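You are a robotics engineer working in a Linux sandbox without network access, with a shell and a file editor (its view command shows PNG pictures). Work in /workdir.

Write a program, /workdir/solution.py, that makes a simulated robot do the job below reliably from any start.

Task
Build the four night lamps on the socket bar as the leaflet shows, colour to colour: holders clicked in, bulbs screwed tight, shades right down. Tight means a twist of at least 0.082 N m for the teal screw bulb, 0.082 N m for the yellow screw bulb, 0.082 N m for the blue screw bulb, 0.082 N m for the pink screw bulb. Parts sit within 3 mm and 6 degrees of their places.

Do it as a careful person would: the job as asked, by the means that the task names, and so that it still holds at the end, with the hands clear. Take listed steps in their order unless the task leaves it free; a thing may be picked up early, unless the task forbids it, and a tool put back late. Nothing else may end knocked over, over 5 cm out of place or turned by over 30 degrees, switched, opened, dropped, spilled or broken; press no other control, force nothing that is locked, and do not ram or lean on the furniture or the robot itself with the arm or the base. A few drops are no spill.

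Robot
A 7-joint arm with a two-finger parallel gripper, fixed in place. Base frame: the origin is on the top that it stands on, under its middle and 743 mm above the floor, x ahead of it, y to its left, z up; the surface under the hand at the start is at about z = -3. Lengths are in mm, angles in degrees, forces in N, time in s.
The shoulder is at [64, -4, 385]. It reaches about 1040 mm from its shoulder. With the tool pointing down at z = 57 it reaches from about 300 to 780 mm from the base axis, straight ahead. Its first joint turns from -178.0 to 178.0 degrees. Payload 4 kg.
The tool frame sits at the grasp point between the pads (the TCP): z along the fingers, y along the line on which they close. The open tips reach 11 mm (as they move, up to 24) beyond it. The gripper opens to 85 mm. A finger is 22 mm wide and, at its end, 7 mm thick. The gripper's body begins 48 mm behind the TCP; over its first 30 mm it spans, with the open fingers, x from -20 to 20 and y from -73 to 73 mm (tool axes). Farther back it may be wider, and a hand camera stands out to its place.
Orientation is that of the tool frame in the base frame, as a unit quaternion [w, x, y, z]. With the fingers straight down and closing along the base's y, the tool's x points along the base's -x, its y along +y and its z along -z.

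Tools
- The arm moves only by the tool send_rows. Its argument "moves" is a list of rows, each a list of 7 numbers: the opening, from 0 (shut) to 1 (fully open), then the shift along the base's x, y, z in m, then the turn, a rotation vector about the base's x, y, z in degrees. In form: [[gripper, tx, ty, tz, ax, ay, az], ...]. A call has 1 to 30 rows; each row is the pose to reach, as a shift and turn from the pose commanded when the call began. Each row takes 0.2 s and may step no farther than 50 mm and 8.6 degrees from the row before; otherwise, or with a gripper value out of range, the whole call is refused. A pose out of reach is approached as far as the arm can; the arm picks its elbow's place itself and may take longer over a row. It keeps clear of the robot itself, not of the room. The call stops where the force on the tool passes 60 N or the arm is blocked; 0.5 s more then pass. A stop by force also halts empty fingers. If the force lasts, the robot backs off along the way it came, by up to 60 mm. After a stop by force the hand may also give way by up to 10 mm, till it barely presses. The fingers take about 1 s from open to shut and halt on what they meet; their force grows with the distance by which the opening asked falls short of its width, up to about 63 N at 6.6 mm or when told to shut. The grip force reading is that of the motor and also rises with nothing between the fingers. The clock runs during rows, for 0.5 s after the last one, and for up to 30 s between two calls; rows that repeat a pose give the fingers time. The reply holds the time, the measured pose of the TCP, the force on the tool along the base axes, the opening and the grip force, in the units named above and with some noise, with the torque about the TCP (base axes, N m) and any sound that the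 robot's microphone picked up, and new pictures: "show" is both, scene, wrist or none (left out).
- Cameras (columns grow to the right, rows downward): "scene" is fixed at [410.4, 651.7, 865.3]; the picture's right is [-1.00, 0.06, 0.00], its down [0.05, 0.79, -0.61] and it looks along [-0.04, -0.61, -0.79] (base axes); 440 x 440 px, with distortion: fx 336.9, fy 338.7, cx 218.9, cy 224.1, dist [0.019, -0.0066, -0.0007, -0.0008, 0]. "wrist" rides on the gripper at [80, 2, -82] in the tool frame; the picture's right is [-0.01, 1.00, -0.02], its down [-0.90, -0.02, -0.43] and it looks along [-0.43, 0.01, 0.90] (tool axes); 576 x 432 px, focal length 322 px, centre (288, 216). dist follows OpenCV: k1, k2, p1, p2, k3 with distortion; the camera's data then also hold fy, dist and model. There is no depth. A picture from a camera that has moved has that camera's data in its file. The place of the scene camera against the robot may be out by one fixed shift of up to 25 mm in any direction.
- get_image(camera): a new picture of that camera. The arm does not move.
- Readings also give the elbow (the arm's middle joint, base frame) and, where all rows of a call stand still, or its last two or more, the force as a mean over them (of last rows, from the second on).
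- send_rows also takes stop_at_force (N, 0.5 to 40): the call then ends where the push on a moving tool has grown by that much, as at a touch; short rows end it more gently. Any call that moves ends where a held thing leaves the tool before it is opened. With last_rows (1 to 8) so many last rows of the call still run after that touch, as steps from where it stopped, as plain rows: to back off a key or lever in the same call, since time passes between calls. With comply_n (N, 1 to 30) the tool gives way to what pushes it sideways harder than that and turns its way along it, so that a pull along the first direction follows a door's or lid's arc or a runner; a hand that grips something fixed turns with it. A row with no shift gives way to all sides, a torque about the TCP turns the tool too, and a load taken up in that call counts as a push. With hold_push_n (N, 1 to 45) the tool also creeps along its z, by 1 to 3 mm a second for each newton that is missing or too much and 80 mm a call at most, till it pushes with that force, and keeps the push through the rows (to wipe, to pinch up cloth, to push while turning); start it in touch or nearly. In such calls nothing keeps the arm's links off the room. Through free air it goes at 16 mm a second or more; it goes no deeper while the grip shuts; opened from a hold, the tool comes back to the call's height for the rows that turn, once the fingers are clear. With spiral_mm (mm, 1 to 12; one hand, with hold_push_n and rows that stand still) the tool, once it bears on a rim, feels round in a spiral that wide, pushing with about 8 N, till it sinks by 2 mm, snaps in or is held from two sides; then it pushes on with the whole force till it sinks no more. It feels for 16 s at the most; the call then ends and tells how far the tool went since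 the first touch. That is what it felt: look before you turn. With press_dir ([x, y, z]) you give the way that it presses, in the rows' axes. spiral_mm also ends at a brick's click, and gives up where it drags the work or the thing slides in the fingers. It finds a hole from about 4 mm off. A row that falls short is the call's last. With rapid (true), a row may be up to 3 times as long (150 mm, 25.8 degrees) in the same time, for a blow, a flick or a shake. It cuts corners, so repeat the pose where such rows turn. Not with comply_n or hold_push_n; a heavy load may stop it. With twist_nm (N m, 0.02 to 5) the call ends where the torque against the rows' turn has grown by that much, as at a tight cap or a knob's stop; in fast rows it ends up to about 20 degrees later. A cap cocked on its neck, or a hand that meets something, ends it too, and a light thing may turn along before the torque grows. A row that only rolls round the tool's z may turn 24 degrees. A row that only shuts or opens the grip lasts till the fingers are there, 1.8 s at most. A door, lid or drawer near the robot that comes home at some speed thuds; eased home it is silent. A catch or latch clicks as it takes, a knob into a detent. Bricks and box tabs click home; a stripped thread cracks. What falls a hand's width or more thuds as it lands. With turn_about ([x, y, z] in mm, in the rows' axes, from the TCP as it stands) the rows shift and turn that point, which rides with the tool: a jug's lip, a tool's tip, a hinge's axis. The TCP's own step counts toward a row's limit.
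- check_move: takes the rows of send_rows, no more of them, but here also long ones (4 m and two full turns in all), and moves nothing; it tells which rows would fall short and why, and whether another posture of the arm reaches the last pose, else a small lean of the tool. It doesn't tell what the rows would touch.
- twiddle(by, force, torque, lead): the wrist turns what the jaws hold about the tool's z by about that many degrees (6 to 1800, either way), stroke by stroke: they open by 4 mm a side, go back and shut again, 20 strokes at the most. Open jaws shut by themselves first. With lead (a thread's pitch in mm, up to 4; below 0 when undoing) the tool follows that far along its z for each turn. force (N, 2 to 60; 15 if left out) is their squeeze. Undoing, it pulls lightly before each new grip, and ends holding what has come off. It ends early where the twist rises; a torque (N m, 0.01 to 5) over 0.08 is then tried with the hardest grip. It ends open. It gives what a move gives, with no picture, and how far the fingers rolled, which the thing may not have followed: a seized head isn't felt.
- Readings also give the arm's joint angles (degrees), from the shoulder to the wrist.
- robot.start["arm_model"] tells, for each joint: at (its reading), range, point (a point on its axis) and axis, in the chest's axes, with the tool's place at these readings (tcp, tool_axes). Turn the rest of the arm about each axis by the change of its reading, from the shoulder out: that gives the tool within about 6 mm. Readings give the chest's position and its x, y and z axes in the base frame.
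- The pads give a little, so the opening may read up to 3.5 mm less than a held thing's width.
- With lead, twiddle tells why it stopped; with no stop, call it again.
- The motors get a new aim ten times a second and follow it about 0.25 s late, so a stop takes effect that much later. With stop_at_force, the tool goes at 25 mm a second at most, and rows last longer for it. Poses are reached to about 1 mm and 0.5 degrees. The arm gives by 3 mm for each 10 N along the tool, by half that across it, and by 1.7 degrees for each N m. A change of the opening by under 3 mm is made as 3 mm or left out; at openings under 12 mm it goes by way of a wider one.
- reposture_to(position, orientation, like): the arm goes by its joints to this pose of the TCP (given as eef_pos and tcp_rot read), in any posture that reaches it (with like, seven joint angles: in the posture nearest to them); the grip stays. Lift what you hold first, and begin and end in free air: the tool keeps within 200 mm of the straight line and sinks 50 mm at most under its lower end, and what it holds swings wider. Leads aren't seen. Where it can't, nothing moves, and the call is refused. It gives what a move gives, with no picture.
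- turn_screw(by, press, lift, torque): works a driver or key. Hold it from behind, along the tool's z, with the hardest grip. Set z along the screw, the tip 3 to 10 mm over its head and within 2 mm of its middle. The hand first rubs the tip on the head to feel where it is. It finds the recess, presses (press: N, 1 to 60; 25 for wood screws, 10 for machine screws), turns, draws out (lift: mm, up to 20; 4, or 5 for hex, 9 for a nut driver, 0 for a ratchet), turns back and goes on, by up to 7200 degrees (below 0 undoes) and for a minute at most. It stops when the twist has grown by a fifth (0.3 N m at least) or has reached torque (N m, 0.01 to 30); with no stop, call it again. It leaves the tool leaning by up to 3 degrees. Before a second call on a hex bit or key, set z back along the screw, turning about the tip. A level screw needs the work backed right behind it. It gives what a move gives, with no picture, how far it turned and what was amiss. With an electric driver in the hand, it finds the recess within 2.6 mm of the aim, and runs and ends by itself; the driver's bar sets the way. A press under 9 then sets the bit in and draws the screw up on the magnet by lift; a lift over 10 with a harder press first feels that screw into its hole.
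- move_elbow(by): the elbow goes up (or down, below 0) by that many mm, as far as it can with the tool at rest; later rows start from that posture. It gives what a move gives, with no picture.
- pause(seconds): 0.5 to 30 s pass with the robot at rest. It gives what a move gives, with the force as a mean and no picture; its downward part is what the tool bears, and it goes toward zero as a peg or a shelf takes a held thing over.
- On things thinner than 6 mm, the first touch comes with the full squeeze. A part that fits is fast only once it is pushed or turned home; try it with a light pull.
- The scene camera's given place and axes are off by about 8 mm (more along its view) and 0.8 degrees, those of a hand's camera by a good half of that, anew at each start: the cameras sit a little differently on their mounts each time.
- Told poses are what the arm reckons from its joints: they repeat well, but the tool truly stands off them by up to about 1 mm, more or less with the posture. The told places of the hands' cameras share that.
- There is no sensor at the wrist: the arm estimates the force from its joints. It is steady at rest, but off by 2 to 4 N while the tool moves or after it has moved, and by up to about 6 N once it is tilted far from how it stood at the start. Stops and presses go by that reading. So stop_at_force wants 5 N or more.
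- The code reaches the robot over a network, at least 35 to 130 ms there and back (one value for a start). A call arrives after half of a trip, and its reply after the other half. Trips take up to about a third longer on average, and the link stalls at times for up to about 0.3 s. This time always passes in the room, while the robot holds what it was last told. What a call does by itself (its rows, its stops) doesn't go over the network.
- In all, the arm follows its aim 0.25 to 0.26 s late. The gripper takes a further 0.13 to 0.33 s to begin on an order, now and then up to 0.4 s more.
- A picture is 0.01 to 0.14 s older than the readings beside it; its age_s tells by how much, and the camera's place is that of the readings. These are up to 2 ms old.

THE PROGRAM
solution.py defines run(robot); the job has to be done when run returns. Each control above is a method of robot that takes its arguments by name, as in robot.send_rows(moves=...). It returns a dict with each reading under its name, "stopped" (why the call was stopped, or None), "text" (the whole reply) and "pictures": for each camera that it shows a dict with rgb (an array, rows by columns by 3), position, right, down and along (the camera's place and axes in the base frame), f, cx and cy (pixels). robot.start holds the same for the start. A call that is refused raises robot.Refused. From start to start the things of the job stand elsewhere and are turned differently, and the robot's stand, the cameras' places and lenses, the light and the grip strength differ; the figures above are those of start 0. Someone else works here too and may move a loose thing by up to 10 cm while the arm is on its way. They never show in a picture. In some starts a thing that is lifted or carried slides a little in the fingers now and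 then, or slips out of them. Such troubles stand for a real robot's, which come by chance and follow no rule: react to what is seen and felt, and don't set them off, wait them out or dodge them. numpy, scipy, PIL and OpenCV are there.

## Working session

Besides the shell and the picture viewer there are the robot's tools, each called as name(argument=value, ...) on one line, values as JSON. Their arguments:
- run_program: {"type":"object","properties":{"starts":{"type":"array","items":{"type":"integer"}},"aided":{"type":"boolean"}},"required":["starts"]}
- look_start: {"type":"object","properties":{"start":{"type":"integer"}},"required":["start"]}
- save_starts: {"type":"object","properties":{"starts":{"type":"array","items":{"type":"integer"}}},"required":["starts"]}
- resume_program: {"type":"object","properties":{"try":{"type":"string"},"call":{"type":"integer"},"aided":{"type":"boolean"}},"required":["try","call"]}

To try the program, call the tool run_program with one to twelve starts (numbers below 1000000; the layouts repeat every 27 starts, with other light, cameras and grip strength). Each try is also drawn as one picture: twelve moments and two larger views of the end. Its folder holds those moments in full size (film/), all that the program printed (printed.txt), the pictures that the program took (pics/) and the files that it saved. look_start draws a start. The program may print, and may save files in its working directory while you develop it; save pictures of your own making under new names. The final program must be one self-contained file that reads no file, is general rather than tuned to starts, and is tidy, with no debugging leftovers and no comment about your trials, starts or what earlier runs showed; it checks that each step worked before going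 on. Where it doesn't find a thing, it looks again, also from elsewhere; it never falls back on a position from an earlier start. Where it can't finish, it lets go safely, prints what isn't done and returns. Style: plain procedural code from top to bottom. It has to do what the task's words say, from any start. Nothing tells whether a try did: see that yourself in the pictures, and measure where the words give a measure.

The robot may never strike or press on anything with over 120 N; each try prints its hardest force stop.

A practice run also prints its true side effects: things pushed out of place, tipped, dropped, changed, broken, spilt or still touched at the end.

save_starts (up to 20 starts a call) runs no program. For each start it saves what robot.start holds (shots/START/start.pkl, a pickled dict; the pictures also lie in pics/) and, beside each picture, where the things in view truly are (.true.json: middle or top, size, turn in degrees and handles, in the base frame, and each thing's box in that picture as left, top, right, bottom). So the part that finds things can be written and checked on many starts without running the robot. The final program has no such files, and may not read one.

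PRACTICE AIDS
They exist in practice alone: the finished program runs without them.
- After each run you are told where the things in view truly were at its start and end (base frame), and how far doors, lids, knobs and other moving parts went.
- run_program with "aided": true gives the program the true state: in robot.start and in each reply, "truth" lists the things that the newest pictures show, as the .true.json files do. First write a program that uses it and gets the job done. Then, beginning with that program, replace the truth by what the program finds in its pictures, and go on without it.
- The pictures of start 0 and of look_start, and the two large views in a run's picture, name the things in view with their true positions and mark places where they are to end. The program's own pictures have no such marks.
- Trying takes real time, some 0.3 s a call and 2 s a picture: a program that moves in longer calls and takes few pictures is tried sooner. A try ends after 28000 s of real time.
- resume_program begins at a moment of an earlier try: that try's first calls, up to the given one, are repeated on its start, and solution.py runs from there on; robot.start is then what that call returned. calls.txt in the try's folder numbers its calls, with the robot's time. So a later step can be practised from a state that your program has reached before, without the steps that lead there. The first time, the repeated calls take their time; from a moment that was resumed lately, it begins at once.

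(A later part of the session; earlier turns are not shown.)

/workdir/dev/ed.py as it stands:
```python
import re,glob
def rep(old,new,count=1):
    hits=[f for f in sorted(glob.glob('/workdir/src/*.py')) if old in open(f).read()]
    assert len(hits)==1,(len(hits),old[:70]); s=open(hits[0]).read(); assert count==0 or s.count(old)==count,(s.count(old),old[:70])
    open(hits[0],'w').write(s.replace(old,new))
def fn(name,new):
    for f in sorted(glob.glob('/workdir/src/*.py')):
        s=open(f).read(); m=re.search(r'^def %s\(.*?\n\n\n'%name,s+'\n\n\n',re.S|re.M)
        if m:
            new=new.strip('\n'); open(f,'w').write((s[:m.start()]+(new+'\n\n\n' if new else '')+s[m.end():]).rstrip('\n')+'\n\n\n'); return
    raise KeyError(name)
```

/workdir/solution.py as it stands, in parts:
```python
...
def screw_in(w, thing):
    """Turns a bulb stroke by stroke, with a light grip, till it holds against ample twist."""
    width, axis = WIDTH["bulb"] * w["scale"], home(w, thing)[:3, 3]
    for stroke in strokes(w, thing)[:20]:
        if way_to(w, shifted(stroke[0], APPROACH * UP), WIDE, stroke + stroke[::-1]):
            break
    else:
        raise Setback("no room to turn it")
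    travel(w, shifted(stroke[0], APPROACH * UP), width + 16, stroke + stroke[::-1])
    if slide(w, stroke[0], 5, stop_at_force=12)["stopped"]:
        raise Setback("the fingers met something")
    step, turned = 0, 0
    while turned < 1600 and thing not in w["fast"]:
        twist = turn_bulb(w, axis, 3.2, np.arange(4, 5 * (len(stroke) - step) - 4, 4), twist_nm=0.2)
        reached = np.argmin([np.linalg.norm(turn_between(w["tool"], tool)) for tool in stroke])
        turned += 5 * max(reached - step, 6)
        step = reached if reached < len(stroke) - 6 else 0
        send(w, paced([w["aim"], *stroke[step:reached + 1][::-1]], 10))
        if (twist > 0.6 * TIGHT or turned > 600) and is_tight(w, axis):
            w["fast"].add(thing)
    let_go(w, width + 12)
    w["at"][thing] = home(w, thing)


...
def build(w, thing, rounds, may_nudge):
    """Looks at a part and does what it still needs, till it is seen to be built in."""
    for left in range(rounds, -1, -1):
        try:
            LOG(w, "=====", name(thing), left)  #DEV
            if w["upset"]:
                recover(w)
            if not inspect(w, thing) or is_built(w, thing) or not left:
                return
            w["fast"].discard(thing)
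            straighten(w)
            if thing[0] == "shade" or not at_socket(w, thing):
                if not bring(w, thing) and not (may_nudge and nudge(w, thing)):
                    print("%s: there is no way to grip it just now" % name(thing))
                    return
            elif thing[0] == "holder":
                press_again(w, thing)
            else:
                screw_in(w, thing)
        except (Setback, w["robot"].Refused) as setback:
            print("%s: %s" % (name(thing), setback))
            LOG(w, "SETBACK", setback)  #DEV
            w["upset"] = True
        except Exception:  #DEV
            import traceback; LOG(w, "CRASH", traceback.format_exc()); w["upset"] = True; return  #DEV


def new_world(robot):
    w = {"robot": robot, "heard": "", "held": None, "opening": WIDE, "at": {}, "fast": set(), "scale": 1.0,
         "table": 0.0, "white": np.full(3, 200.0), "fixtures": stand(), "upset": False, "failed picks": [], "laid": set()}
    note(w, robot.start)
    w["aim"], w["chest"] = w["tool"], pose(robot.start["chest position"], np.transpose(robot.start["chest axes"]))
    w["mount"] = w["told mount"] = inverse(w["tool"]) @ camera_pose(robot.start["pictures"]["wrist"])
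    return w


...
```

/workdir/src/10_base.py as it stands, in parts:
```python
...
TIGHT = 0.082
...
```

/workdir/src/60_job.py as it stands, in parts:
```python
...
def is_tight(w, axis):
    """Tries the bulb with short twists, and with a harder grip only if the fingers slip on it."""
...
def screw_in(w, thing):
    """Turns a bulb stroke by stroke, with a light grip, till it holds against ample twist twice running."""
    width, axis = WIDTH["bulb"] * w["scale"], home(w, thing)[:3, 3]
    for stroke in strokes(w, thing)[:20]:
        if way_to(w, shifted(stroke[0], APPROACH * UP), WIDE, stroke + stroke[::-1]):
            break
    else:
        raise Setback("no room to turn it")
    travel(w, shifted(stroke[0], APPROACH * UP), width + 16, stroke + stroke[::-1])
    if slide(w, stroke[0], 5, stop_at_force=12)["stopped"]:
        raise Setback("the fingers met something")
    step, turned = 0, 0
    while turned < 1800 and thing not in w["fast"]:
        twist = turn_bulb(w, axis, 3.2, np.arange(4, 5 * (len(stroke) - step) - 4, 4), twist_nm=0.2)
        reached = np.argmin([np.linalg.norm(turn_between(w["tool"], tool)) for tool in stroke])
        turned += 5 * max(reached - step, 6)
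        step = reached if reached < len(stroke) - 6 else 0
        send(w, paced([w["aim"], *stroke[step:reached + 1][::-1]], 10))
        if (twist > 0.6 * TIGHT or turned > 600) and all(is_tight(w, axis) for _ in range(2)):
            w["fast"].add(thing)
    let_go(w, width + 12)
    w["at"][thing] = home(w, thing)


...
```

View /workdir/view/m1.png

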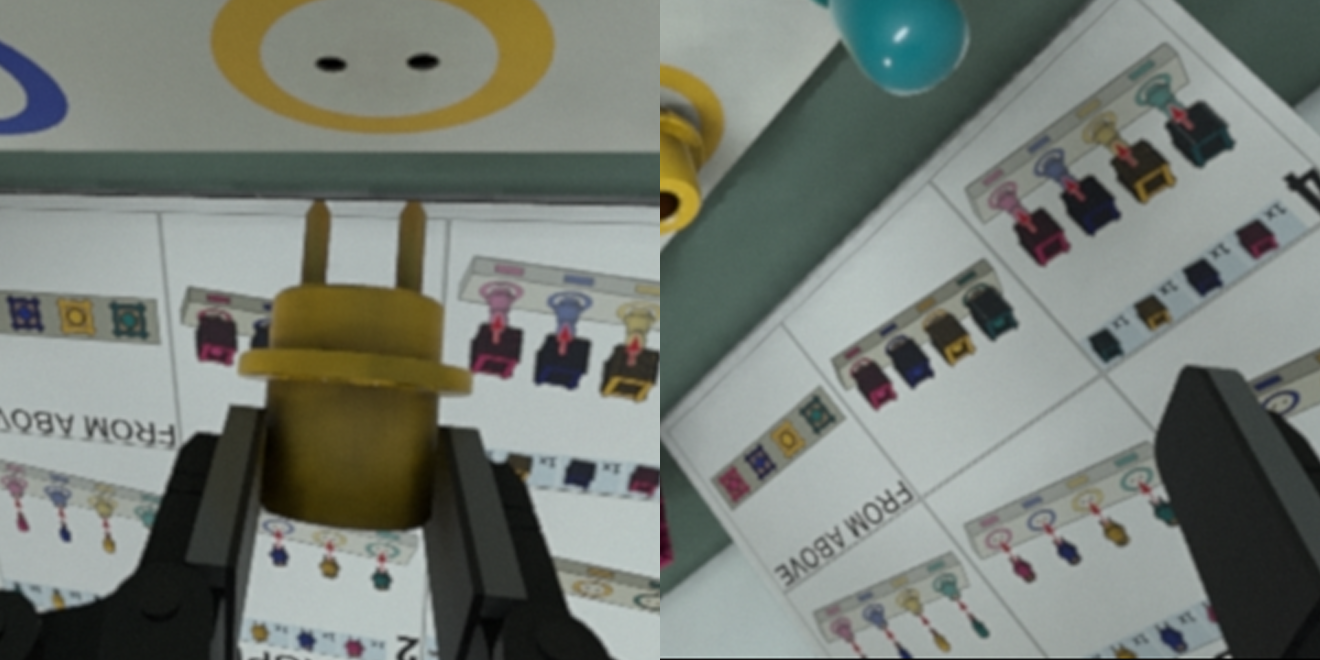

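```bash
cd /workdir && cat > /tmp/e.py <<'EOF'
exec(open('/workdir/dev/ed.py').read())
rep("if (twist > 0.6 * TIGHT or turned > 600) and is_tight(w, axis):","if (twist > 0.6 * TIGHT or turned > 600) and all(is_tight(w, axis) for _ in range(2)):")
rep("till it holds against ample twist.","till it holds against ample twist twice running.")
rep("while turned < 1600 and","while turned < 1800 and")
EOF
grep -q "for _ in range(2)):" src/60_job.py || python3 /tmp/e.py; grep -n "is_tight(w, axis)" src/60_job.py; cat src/20_sight.py; cat dev/build.py
```

```text
205:def is_tight(w, axis):
234:        if (twist > 0.6 * TIGHT or turned > 600) and all(is_tight(w, axis) for _ in range(2)):
# ---------------------------------------------------------------- pictures

def camera_pose(data):
    return pose(data["position"], Rotation.from_matrix(np.array([data["right"], data["down"], data["along"]]).T).as_matrix())


def as_shot(w, data):
    return {"raw": data["rgb"], "tool": camera_pose(data) @ inverse(w["told mount"]), "gap": w["gap"],
            "focal": data["f"], "middle": np.array([data["cx"] - 0.5, data["cy"] - 0.5])}


def camera(w, shot):
    return shot["tool"] @ w["mount"]


def project(w, shot, points):
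    """Where points show in a picture, and how deep they lie."""
    eye = camera(w, shot)
    local = (points - eye[:3, 3]) @ eye[:3, :3]
    depth = np.maximum(local[..., 2:], 5.0)
    return shot["middle"] + shot["focal"] * local[..., :2] / depth, depth[..., 0]


def rays(w, shot, pixels):
    flat = (pixels - shot["middle"]) / shot["focal"]
    return unit(np.concatenate([flat, np.ones_like(flat[..., :1])], axis=-1) @ camera(w, shot)[:3, :3].T)


def sample(image, pixels, beyond=0):
    """An image's values at pixels: interpolated for colours, the nearest for labels."""
    grid = np.clip(pixels, -99, 9999).astype(np.float32).reshape(-1, pixels.shape[-2], 2)
    mode = cv2.INTER_LINEAR if image.dtype == np.float32 else cv2.INTER_NEAREST
    values = cv2.remap(image, grid, None, mode, borderValue=beyond)
    return values.reshape(pixels.shape[:-1] + image.shape[2:])


def paint(w, shot, image, pieces, value, margin):
    """Fills the outlines of convex pieces, grown by a margin in pixels."""
    for piece in pieces:
        pixels, depth = project(w, shot, piece)
        if depth.min() > 5:
            hull = cv2.convexHull(np.round(pixels).astype(np.int32))
            cv2.fillConvexPoly(image, hull, value)
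            cv2.polylines(image, [hull], True, value, 2 * margin + 1)


def finger_pieces(gap):
    half, tip = gap / 2, fingertip(gap)
    pad = cuboid((-11, half, tip - 38), (11, half + 7.5, tip))
    rib = cuboid((-8, half + 7, tip - 48), (8, half + 15, tip - 6))
    knuckle = np.vstack([cuboid((-19, half + 2, tip - 52), (19, half + 32, tip - 38)),
                         cuboid((-19, 8, -85), (19, 66, -75))])
    return [piece * (1, side, 1) for piece in (pad, rib, knuckle) for side in (-1, 1)]


def develop(w, shot):
    """Balances a picture's colours and gives each pixel a label; thin marks on white are stronger than they look."""
    shot["rgb"] = (shot["raw"] / w["white"]).astype(np.float32)
    hue, strength, light = cv2.split(cv2.cvtColor(cv2.GaussianBlur(shot["rgb"], (0, 0), 0.8), cv2.COLOR_RGB2HSV))
    white = ((strength < 0.09) & (light > 0.55)).astype(np.uint8)
    thin_marks = cv2.morphologyEx(white, cv2.MORPH_BLACKHAT, np.ones((15, 15), np.uint8))
    strength = np.minimum(strength * (1 + 0.8 * thin_marks), 1)
    labels = np.where(white, WHITE, OTHER).astype(np.uint8)
    for label, low, high, weakest, strongest in HUES:
        labels[((hue - low) % 360 < high - low) & (strength > weakest) & (strength <= strongest)
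               & (strength * light > 0.022)] = label
    paint(w, shot, labels, [place(shot["tool"], piece) for piece in finger_pieces(shot["gap"])], HIDDEN, 3)
    shot["labels"] = labels
    return shot


# ---------------------------------------------------------------- fitting outlines to pictures

def socket(w, colour, bar=None):
    return (w["at"][BAR] if bar is None else bar) @ pose((SOCKETS[w["order"].index(colour)] * w["scale"], 0, 0))


def solid(w, thing, frame):
    return [place(frame, piece * w["scale"]) for piece in SHAPES[thing[0]]]


def labels_for(w, shot, thing):
    """A picture's labels, with all hidden that may cover this thing or be mistaken for it."""
    labels = shot["labels"].copy()
    if thing not in (BAR, w["held"]):
        labels[(labels < len(COLOURS)) & (labels != thing[1])] = HIDDEN
    for other, frame in w["at"].items():
        if other != thing and other[0] in KINDS and (other[1] == thing[1] or thing == BAR):
            paint(w, shot, labels, solid(w, other, shot["tool"] @ w["in_hand"] if other == w["held"] else frame), HIDDEN, 2)
    if thing[0] in KINDS:
        ring = np.zeros_like(labels)
        paint(w, shot, ring, [place(socket(w, thing[1]), RING * w["scale"])], 1, 1)
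        paint(w, shot, ring, [place(socket(w, thing[1]), RING_HOLE * w["scale"] * 0.95)], 0, 0)
        labels[ring > 0] = HIDDEN
    return labels


def outline(w, shot, pieces, covers=()):
    """Points on the joint outline of convex pieces, and its outward normals, where no cover lies beside it."""
    points, normals, sides = [], [], []
    for piece in [*pieces, *covers]:
        pixels = project(w, shot, piece)[0]
        hull = cv2.convexHull(pixels.astype(np.float32), returnPoints=False)[:, 0]
        steps = pixels[np.roll(hull, -1)] - pixels[hull]
        marks = np.concatenate([[0], np.cumsum(np.hypot(*steps.T))])
        count = int(np.clip(marks[-1] / 4, 16, 70))
        where = np.interp((np.arange(count) + 0.5) / count * marks[-1], marks, np.arange(len(marks)))
        index = np.minimum(where.astype(int), len(hull) - 1)
        outward = unit(steps[:, ::-1] * (1, -1))
        points.append(piece[hull][index] + (where - index)[:, None] * (piece[np.roll(hull, -1)] - piece[hull])[index])
        normals.append(outward[index])
        sides.append((outward, np.sum(outward * pixels[hull], axis=1)))
    points, normals = np.vstack(points[:len(pieces)]), np.vstack(normals[:len(pieces)])
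    beside = project(w, shot, points)[0] + 1.5 * normals
    free = np.all([(beside @ outward.T - reach).max(axis=1) > 0 for outward, reach in sides], axis=0)
    return points[free], normals[free]


def contours(w, shot, thing, frame):
    """A thing's outline as points, normals and the label that lies inside."""
    covers = [place(frame, THREAD * w["scale"])] if thing[0] == "bulb" else []
    lines = [(*outline(w, shot, solid(w, thing, frame), covers), thing[1])]
    if thing == BAR:
        for colour in w["order"]:
            for circle, side in ((RING, 1), (RING_HOLE, -1)):
                points, normals = outline(w, shot, [place(socket(w, colour, frame), circle * w["scale"])])
                lines.append((points, side * normals, colour))
    return (np.vstack([points for points, _, _ in lines]), np.vstack([normals for _, normals, _ in lines]),
            np.concatenate([np.full(len(points), label) for points, _, label in lines]))


def seek_edges(shot, labels, pixels, normals, inside, reach):
    """Searches along normals for the label's end: how far out it is, if it was found, if it could be seen."""
    window = max(3, reach // 2)
    steps = np.arange(-reach - window, reach + window) + 0.5
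    seen = sample(labels, pixels[:, None] + steps[:, None] * normals[:, None], HIDDEN)
    own = seen == inside[:, None]
    offsets, rows = np.arange(-reach, reach + 1), np.arange(len(pixels))
    contrast = sliding_window_view(own, 2 * window, axis=1) @ np.repeat([1.0, -1.0], window) / window
    best = np.argmax(contrast - 0.2 * np.abs(offsets) / reach, axis=1)
    near = sliding_window_view(seen == HIDDEN, 6, axis=1).any(axis=2)[:, window - 3:]
    visible = ~near[:, reach]
    found = visible & (contrast[rows, best] > 0.6) & ~near[rows, best]
    fine = offsets[best][:, None] + np.arange(-3, 3.1, 0.5)
    colours = sample(shot["rgb"], pixels[:, None] + fine[..., None] * normals[:, None])
    change = np.sum((colours[:, 2:] - colours[:, :-2]) ** 2, axis=2) ** 1.5 + 1e-12
    return np.sum(change * fine[:, 1:-1], axis=1) / change.sum(axis=1), found, visible


def fit(w, views, thing, frame, leeway, reaches=(9, 5, 3, 0, 0), axes=np.eye(3)):
    """Moves a thing till its outline lies on the edges in (picture, labels) pairs.

    The leeway tells how far each value may be off: shift and turn along the axes and, if given, the size
    of all things and the shift and turn of the camera on the hand. Each round looks for edges as far as its
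    reach. Returns the pose and the share of the outline that agrees.
    """
    leeway = np.pad(np.asarray(leeway, float), (0, 13 - len(leeway)))
    screens = blocks(w, RACK, w["at"][RACK])[1:] if thing[0] in KINDS else []
    moved, agreement = np.zeros(13), 0.0
    for reach in reaches:
        slopes, misses, spans, expected = [], [], [], 8
        for shot, labels in views:
            span = int(np.clip(reach * shot["focal"] / project(w, shot, frame[:3, 3])[1], 3, 40))
            points, normals, inside = contours(w, shot, thing, frame)
            pixels, depth = project(w, shot, points)
            offsets, found, visible = seek_edges(shot, labels, pixels, normals, inside, span)
            eye, arm = camera(w, shot), points - frame[:3, 3]
            visible &= ~screened(points, eye[:3, 3], screens)
            found &= visible
            local = np.column_stack([normals * shot["focal"], -np.sum(normals * (pixels - shot["middle"]), axis=1)])
            slope = local / depth[:, None] @ eye[:3, :3].T
            slopes.append(np.column_stack([
                slope @ axes, np.radians(np.cross(arm, slope)) @ axes, np.sum(slope * arm, axis=1),
                -slope @ eye[:3, :3], np.radians(np.cross(slope, points - eye[:3, 3])) @ eye[:3, :3]])[found])
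            misses.append(offsets[found])
            spans += [span] * found.sum()
            expected += 0.95 * visible.sum() + 0.05 * len(visible)
        slopes, misses = np.vstack(slopes) * leeway, np.concatenate(misses)
        step = np.zeros(13)
        for strictness in (1, 1.5, 2, 2.5):
            weighted = slopes.T * 0.5 / (1 + (strictness * (misses - slopes @ step) / spans) ** 2) ** 2
            step = np.linalg.solve(weighted @ slopes + np.eye(13), weighted @ misses - moved)
        agreement = np.sum(np.exp(-((misses - slopes @ step) / 1.5) ** 2)) / expected
        moved += step
        change = step * leeway
        frame = shifted(turned_about(frame, frame[:3, 3], axes @ change[3:6]), axes @ change[:3])
        w["scale"] *= 1 + change[6]
        w["mount"] = w["mount"] @ pose(change[7:10], turn(change[10:]))
    return frame, agreement


import glob,sys,re
src=''.join(open(f).read() for f in sorted(glob.glob('/workdir/src/[0-9]*.py')))
if 'final' in sys.argv: src=''.join(l for l in src.splitlines(True) if '#DEV' not in l)
else:
    src+=open('/workdir/dev/devlog.py').read()
    for f in sys.argv[1:]: src+='\n'+open(f).read()
open('/workdir/solution.py','w').write(src); compile(src,'solution.py','exec'); print(len(src.splitlines()),'lines')
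```

```bash
cd /workdir && sed -n '1,151p;177,240p' src/25_finding.py
```

```text
def edge_strength(w, shot, thing, frame, shifts):
    """For each of some shifts of a held part, how strong a picture's edges are along its whole outline."""
    thread = [place(frame, THREAD * w["scale"])] if thing[0] == "bulb" else []
    points, normals = outline(w, shot, solid(w, thing, frame) + thread)
    pixels = project(w, shot, points + shifts[..., None, :])[0]
    image = np.sqrt(cv2.GaussianBlur(shot["rgb"], (0, 0), 1.0))
    across, along = [np.linalg.norm(sample(image, pixels + way) - sample(image, pixels - way), axis=-1)
                     for way in (normals, normals[:, ::-1] * (1, -1))]
    return np.tanh(np.maximum(across - 1.5 * along, 0) / 0.06).mean(axis=-1)


# ---------------------------------------------------------------- finding things in pictures

def spots(w, views, colour):
    """Places where blobs of a colour lie, each with its size and the number of pictures that agree on it."""
    sights = []
    for number, (shot, labels) in enumerate(views):
        _, _, stats, centres = cv2.connectedComponentsWithStats((labels == colour).astype(np.uint8))
        eye = camera(w, shot)
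        for area, ray in zip(stats[1:, cv2.CC_STAT_AREA], rays(w, shot, centres[1:])):
            spread = np.sqrt(area * (ray @ eye[:3, 2]) ** 3) / shot["focal"]
            if ray[2] < -0.3 and spread * eye[2, 3] / -ray[2] > 14:
                sights.append((number, spread, *eye[:3, 3], *ray))
    sights = np.array(sights).reshape(-1, 8)
    spreads, eyes, ways = sights[:, 1], sights[:, 2:5], sights[:, 5:]
    heights = w["table"] + np.arange(0, 125, 4.0)
    ranges = (heights - eyes[:, 2:]) / ways[:, 2:]
    points, sizes = eyes[:, None] + ranges[..., None] * ways[:, None], ranges * spreads[:, None]
    offsets = points[:, :, None] - eyes
    misses = np.linalg.norm(np.cross(offsets, ways), axis=-1) / (6 + 0.1 * np.abs(sizes[..., None]))
    ratios = np.log(np.linalg.norm(offsets, axis=-1) * spreads / np.maximum(sizes[..., None], 1) + 1e-9) / 0.5
    votes = np.exp(-misses ** 2 - ratios ** 2) * (1 - np.abs(heights - w["table"] - 25) / 2000)[:, None]
    result, unused = [], np.ones(len(sights), bool)
    while unused.any():
        support = votes @ unused * unused[:, None]
        best = np.unravel_index(np.argmax(support - ~unused[:, None]), support.shape)
        result.append((points[best], sizes[best], support[best]))
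        unused &= votes[best] < 0.1
        unused[best[0]] = False
    return result


def clearest(w, views, point, count):
    """The pictures that show a point best: near, uncovered and from different sides."""
    around = point + np.array([20 * heading(a) for a in range(0, 360, 45)])
    sights = np.array([camera(w, shot)[:3, 3] - point for shot, _ in views])
    worth = np.array([np.mean(sample(shot["labels"], project(w, shot, around)[0], HIDDEN) != HIDDEN) ** 2
                      for shot, _ in views]) / np.linalg.norm(sights, axis=1)
    chosen = []
    while len(chosen) < count and worth.max() > 0:
        best = np.argmax(worth)
        chosen.append(views[best])
        worth *= np.clip(angle_between(sights, sights[best]) / 25, 0.05, 1)
        worth[best] = 0
    return chosen


def match(w, views, thing, point):
    """The pose of a part near a point, whichever way it rests, and its agreement."""
    views = clearest(w, views, point, 4)
    if not views:
        return pose(point), 0.0
    trials = [(pose(point, rest), 0, leeway, odds) for rest, leeway, odds in RESTS[thing[0]]]
    for count, reaches in ((4, (10, 6, 3, 0)), (1, (5, 3, 0, 0))):
        trials = [(*fit(w, views, thing, frame, leeway, reaches), leeway, odds) for frame, _, leeway, odds in trials]
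        worth = [agreement * odds * (1 + 0.4 * in_rack(w, thing, frame)) for frame, agreement, _, odds in trials]
        trials = [trials[i] for i in np.argsort(worth)[::-1][:count]]
    return trials[0][:2]


def in_rack(w, thing, frame):
    """Whether a part stands upright over the rack, as high as it does in its hole."""
    x, y, z = place(inverse(w["at"][RACK]), frame[:3, 3]) / w["scale"]
    return (thing[0] in IN_RACK and abs(x) < 70 and abs(y) < 120 and abs(z - IN_RACK[thing[0]]) < 4
            and angle_between(frame[:3, 2], UP) < 6)


def candidates(w, shots, thing):
    """Poses at which the pictures may show a part, each with its agreement, the likeliest first."""
    views = [(shot, labels_for(w, shot, thing)) for shot in shots]
    smallest, largest = BLOB_SIZES[thing[0]]
    found = []
    for point, size, support in spots(w, views, thing[1]):
        if smallest < size < largest and len(found) < 4 and room_at(point, [w["leaflet"]]) > 4 and on_table(w, point) > 0:
            frame, agreement = match(w, views, thing, point)
            found.append((frame, agreement * min(1, 0.55 + 0.25 * support)))
    LOG(w, "candidates", thing, [(round(float(a), 2), f[:3, 3].round().tolist()) for f, a in found])  #DEV
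    return sorted([entry for entry in found if entry[1] > 0.35], key=lambda entry: -entry[1])


def with_pins(w, shots, frame):
    """Rolls a lying holder's pose about its axis till its two pins lie between edges in the pictures."""
    rolls = np.arange(180)
    pins = np.array([[side * PIN_OFFSET * heading(roll) + z * UP for side in (-1, 1) for z in range(-32, -19)]
                     for roll in rolls])
    points, score = place(frame, pins * w["scale"]), np.zeros(len(rolls))
    for shot in shots:
        across = unit(np.cross(frame[:3, 2], points - camera(w, shot)[:3, 3]))
        stripes = [sample(shot["rgb"], project(w, shot, points + across * offset * w["scale"])[0])
                   for offset in (-2.6, -1.3, 1.3, 2.6)]
        steps = [np.linalg.norm(np.log((stripes[i] + 0.05) / (stripes[i + 1] + 0.05)) @ (np.eye(3) - 0.25), axis=-1)
                 for i in (0, 2)]
        score += np.sqrt(np.sqrt(steps[0] * steps[1])).mean(axis=1)
    return frame @ pose(rotation=turn(UP * rolls[np.argmax(score)]))


def right_way_up(w, shots, thing, frame):
    """Of a shade's two ends only the top shows its colour: turns its pose over if the pictures say so."""
    turned_over, votes = frame @ pose(4.3 * w["scale"] * UP, FINGERS_DOWN), 0.0
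    rim = np.vstack([np.linspace((23, -20, 31), (23, 20, 31), 6) @ turn(UP * side) for side in (0, 90, 180, 270)])
    for (sign, trial), shot in itertools.product(((1, frame), (-1, turned_over)), shots):
        points = place(trial, rim * w["scale"])
        facing = trial[:3, 2] @ unit(camera(w, shot)[:3, 3] - points.mean(axis=0))
        seen = sample(shot["labels"], project(w, shot, points)[0], HIDDEN)
        votes += sign * max(facing - 0.2, 0) * (np.mean(seen == thing[1]) - 0.6 * np.mean(seen != HIDDEN))
    return frame if votes >= 0 else turned_over


def find_bar(w, shots):
    """Finds the row of four evenly spaced colours: the bar's rough pose, its size and the order of its colours."""
    views = [(shot, shot["labels"]) for shot in shots]
    choices = [[point for point, size, support in spots(w, views, colour) if size > 18 and support > 1.3][:6]
               for colour in range(len(COLOURS))]
    rows = []
    for points in map(np.array, itertools.product(*choices)):
        along = np.linalg.svd(points - points.mean(axis=0))[2][0]
        order = np.argsort(points @ along)
        stretch, middle = np.polyfit(SOCKETS, points[order], 1)
        if 0.8 < np.linalg.norm(stretch) < 1.2:
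            error = np.abs(points[order] - middle - np.outer(SOCKETS, stretch))[:, :2].max()
            rows.append((error, order.tolist(), stretch, middle))
    if not rows or min(row[0] for row in rows) > 15:
        raise Setback("the socket bar is not in sight")
    _, order, stretch, middle = min(rows, key=lambda row: row[0])
    return pose(middle, turn(UP * bearing(stretch))), np.linalg.norm(stretch), order


def top_view(w, shots, label, height):
    """A map of a level plane: for each cell, how many pictures show the label there, and how many show it at all."""
    points = np.dstack([MAP_CELLS, np.full(MAP_CELLS.shape[:2], height)])
    seen = np.array([sample(shot["labels"], project(w, shot, points)[0], HIDDEN) for shot in shots])
    return np.sum(seen == label, axis=0), np.sum(seen != HIDDEN, axis=0)


def patches(mask, width):
    """The outlines of a map's patches that are at least so many cells wide, the largest first."""
    mask = cv2.morphologyEx(mask.astype(np.uint8), cv2.MORPH_OPEN, np.ones((width, width), np.uint8))
    borders = sorted(cv2.findContours(mask, cv2.RETR_EXTERNAL, cv2.CHAIN_APPROX_NONE)[0], key=cv2.contourArea)
    return [MAP_CELLS[border[:, 0, 1], border[:, 0, 0]] for border in borders[::-1]]


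def find_rack(w, shots):
    """Fits the board with the two rails to each patch of wood and keeps the best."""
    views = [(shot, shot["labels"]) for shot in shots]
    wood, seen = top_view(w, shots, WOOD, w["table"] + 15)
    trials = []
    for patch in patches(wood > 0.3 * seen, 3)[:5]:
        middle, sides, angle = cv2.minAreaRect(patch)
        if 110 < min(sides) and max(sides) < 330 and on_table(w, middle) > 0:
            for yaw in angle + 90 * (sides[0] > sides[1]) + np.array([0, 180]):
                start = pose((*middle, w["table"]), turn(UP * yaw))
                trials.append(fit(w, clearest(w, views, start[:3, 3], 5), RACK, start, FLAT, (20, 12, 6, 0, 0)))
    LOG(w, "rack", [(round(float(a), 2), f[:3, 3].round().tolist()) for f, a in trials])  #DEV
    frame, agreement = max(trials, key=lambda trial: trial[1], default=(None, 0))
    if agreement < 0.4:
        raise Setback("the bulb board is not in sight")
    return frame


def print_points(w, shots):
    """Points in space of the fine detail that pairs of pictures share."""
    sift, matcher = cv2.SIFT_create(700), cv2.BFMatcher()
    features = [sift.detectAndCompute(cv2.cvtColor(shot["raw"], cv2.COLOR_RGB2GRAY),
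                                      (shot["labels"] != HIDDEN).astype(np.uint8)) for shot in shots]
    points = [np.zeros((0, 3))]
    for (a, (keys_a, marks_a)), (b, (keys_b, marks_b)) in itertools.combinations(zip(shots, features), 2):
        base = camera(w, b)[:3, 3] - camera(w, a)[:3, 3]
        if min(len(keys_a), len(keys_b)) < 2 or not 70 < np.linalg.norm(base) < 400:
            continue
        pairs = [first for first, second in matcher.knnMatch(marks_a, marks_b, 2) if first.distance < 0.8 * second.distance]
        from_a = rays(w, a, np.array([keys_a[pair.queryIdx].pt for pair in pairs]).reshape(-1, 2))
        from_b = rays(w, b, np.array([keys_b[pair.trainIdx].pt for pair in pairs]).reshape(-1, 2))
        across = np.cross(from_a, from_b)
        ranges = np.sum(np.cross(base, from_b) * across, axis=1) / (np.sum(across ** 2, axis=1) + 1e-9)
        meet = (np.abs(unit(across) @ base) < 2.5) & (ranges > 100) & (ranges < 900)
        points.append(camera(w, a)[:3, 3] + ranges[meet, None] * from_a[meet])
    return np.vstack(points)


def find_leaflet(w, shots):
    """The leaflet on its easel as an obstacle: the steep plane that holds the most print, as far as it is paper."""
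    points = print_points(w, shots)
    points = points[points[:, 2] > w["table"] + 15]
    if len(points) < 30:
        raise Setback("the leaflet is not in sight")
    a, b, c = points[np.random.default_rng(0).integers(len(points), size=(3, 1500))]
    normals = unit(np.cross(b - a, c - a))
    near = np.abs(points @ normals.T - np.sum(normals * a, axis=1)) < 4
    points = points[near[:, np.argmax(near.sum(axis=0) * (np.abs(np.abs(normals[:, 2]) - 0.5) < 0.3))]]
    middle = points.mean(axis=0)
    normal = np.linalg.svd(points - middle, full_matrices=False)[2][2]
    normal *= np.sign(normal[2])
    across = unit(np.cross(UP, normal))
    upward = np.cross(normal, across)
    frame = pose(middle - upward * (middle[2] - w["table"]) / upward[2], np.column_stack([across, upward, normal]))
    marks = np.arange(-360, 360, 4.0)
    foot = place(frame, [[(mark, up, 0) for mark in marks] for up in range(8, 130, 6)])
    seen = np.vstack([sample(shot["labels"], project(w, shot, foot)[0], HIDDEN) for shot in shots])
    paper = np.sum(seen == WHITE, axis=0) / np.maximum(np.sum(seen != HIDDEN, axis=0), 1)
    balance = np.cumsum(paper - 0.45 * np.median(paper[np.abs(marks) < 60]))
    left, right = marks[np.argmin(balance[marks < 0])], marks[marks >= 0][np.argmax(balance[marks >= 0])]
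    LOG(w, "leaflet", len(points), frame[:3, 3], left, right)  #DEV
    return block(frame, (left - 4, -120, -0.4 * (right - left)), (right + 6, 0.76 * (right - left), 2))
```

```bash
cd /workdir && grep -l CRASH runs/01[5-9]*/log.txt runs/02*/log.txt; cat > /tmp/e.py <<'EOF'
exec(open('/workdir/dev/ed.py').read())
rep('except (Setback, w["robot"].Refused) as setback:','except w["setbacks"] as setback:',3)
rep('''"failed picks": [], "laid": set()}''','''"failed picks": [], "laid": set(),
         "setbacks": (Setback, robot.Refused, ValueError, cv2.error)}''')
rep('''def new_world(robot):
''','''def new_world(robot):
    """What is known before looking. A refused call, or a fit that fails on a poor picture, counts as a setback too."""
''')
EOF
python3 /tmp/e.py; sed -i "s/if '#DEV' not in l)/if '#DEV' not in l).rstrip()+'\\\\n'/" dev/build.py; python3 dev/build.py final && python3 dev/flakes.py; grep -n "LOG\|ERR\|KEEP\|FINAL\|truth\|open(" solution.py; tail -22 solution.py
```

```text
1838 lines
unused local solid w
unused local solid frame
unused local outline beside
unused local edge_strength pixels
unused local edge_strength image
unused local clearest w
unused local clearest around
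unused local match reaches
unused local with_pins across
unused local with_pins stripes
unused local with_pins roll
unused local find_bar w
unused local find_bar views
unused local top_view w
unused local top_view points
unused local print_points sift
unused local find_leaflet foot
unused local find_leaflet up
unused local pad_points gap
unused local blocks w
unused local blocks frame
unused local surroundings without
unused local paced pace
unused local drive straight
unused local taking obstacles
unused local plans openings
unused local plan_to_move limit
unused local plan_to_move cost
unused local strokes grip
unused local put_aside spot
unused local sit_in_hand thing
unused local sit_in_hand across
unused local sit_in_hand shifts
unused local run step
unused local run kind
unused ['run', 'wall']
longest 130
            return recover(w)
        except w["setbacks"] as setback:
            print("standing back: %s" % setback)


def run(robot):
    w = new_world(robot)
    if not find_the_work(w):
        print("Not done: the socket bar and its parts were not found, so no lamp is built.")
        return
    for step, kind in enumerate(KINDS):
        ready = [(kind, colour) for colour in w["order"] if step == 0 or is_built(w, (KINDS[step - 1], colour))]
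        ready.sort(key=lambda thing: w["at"].get(thing, pose())[2, 2] > 0.7)
        for may_nudge, thing in itertools.product((False, True, True), ready):
            if not is_built(w, thing):
                build(w, thing, 7, may_nudge)
    for thing in ready:
        if is_built(w, thing):
            build(w, thing, 3, True)
    stand_back(w)
    undone = [name(thing) for thing in itertools.product(KINDS, w["order"]) if not is_built(w, thing)]
    print("Not done: " + ", ".join(undone) if undone else "All four lamps are built.")
```

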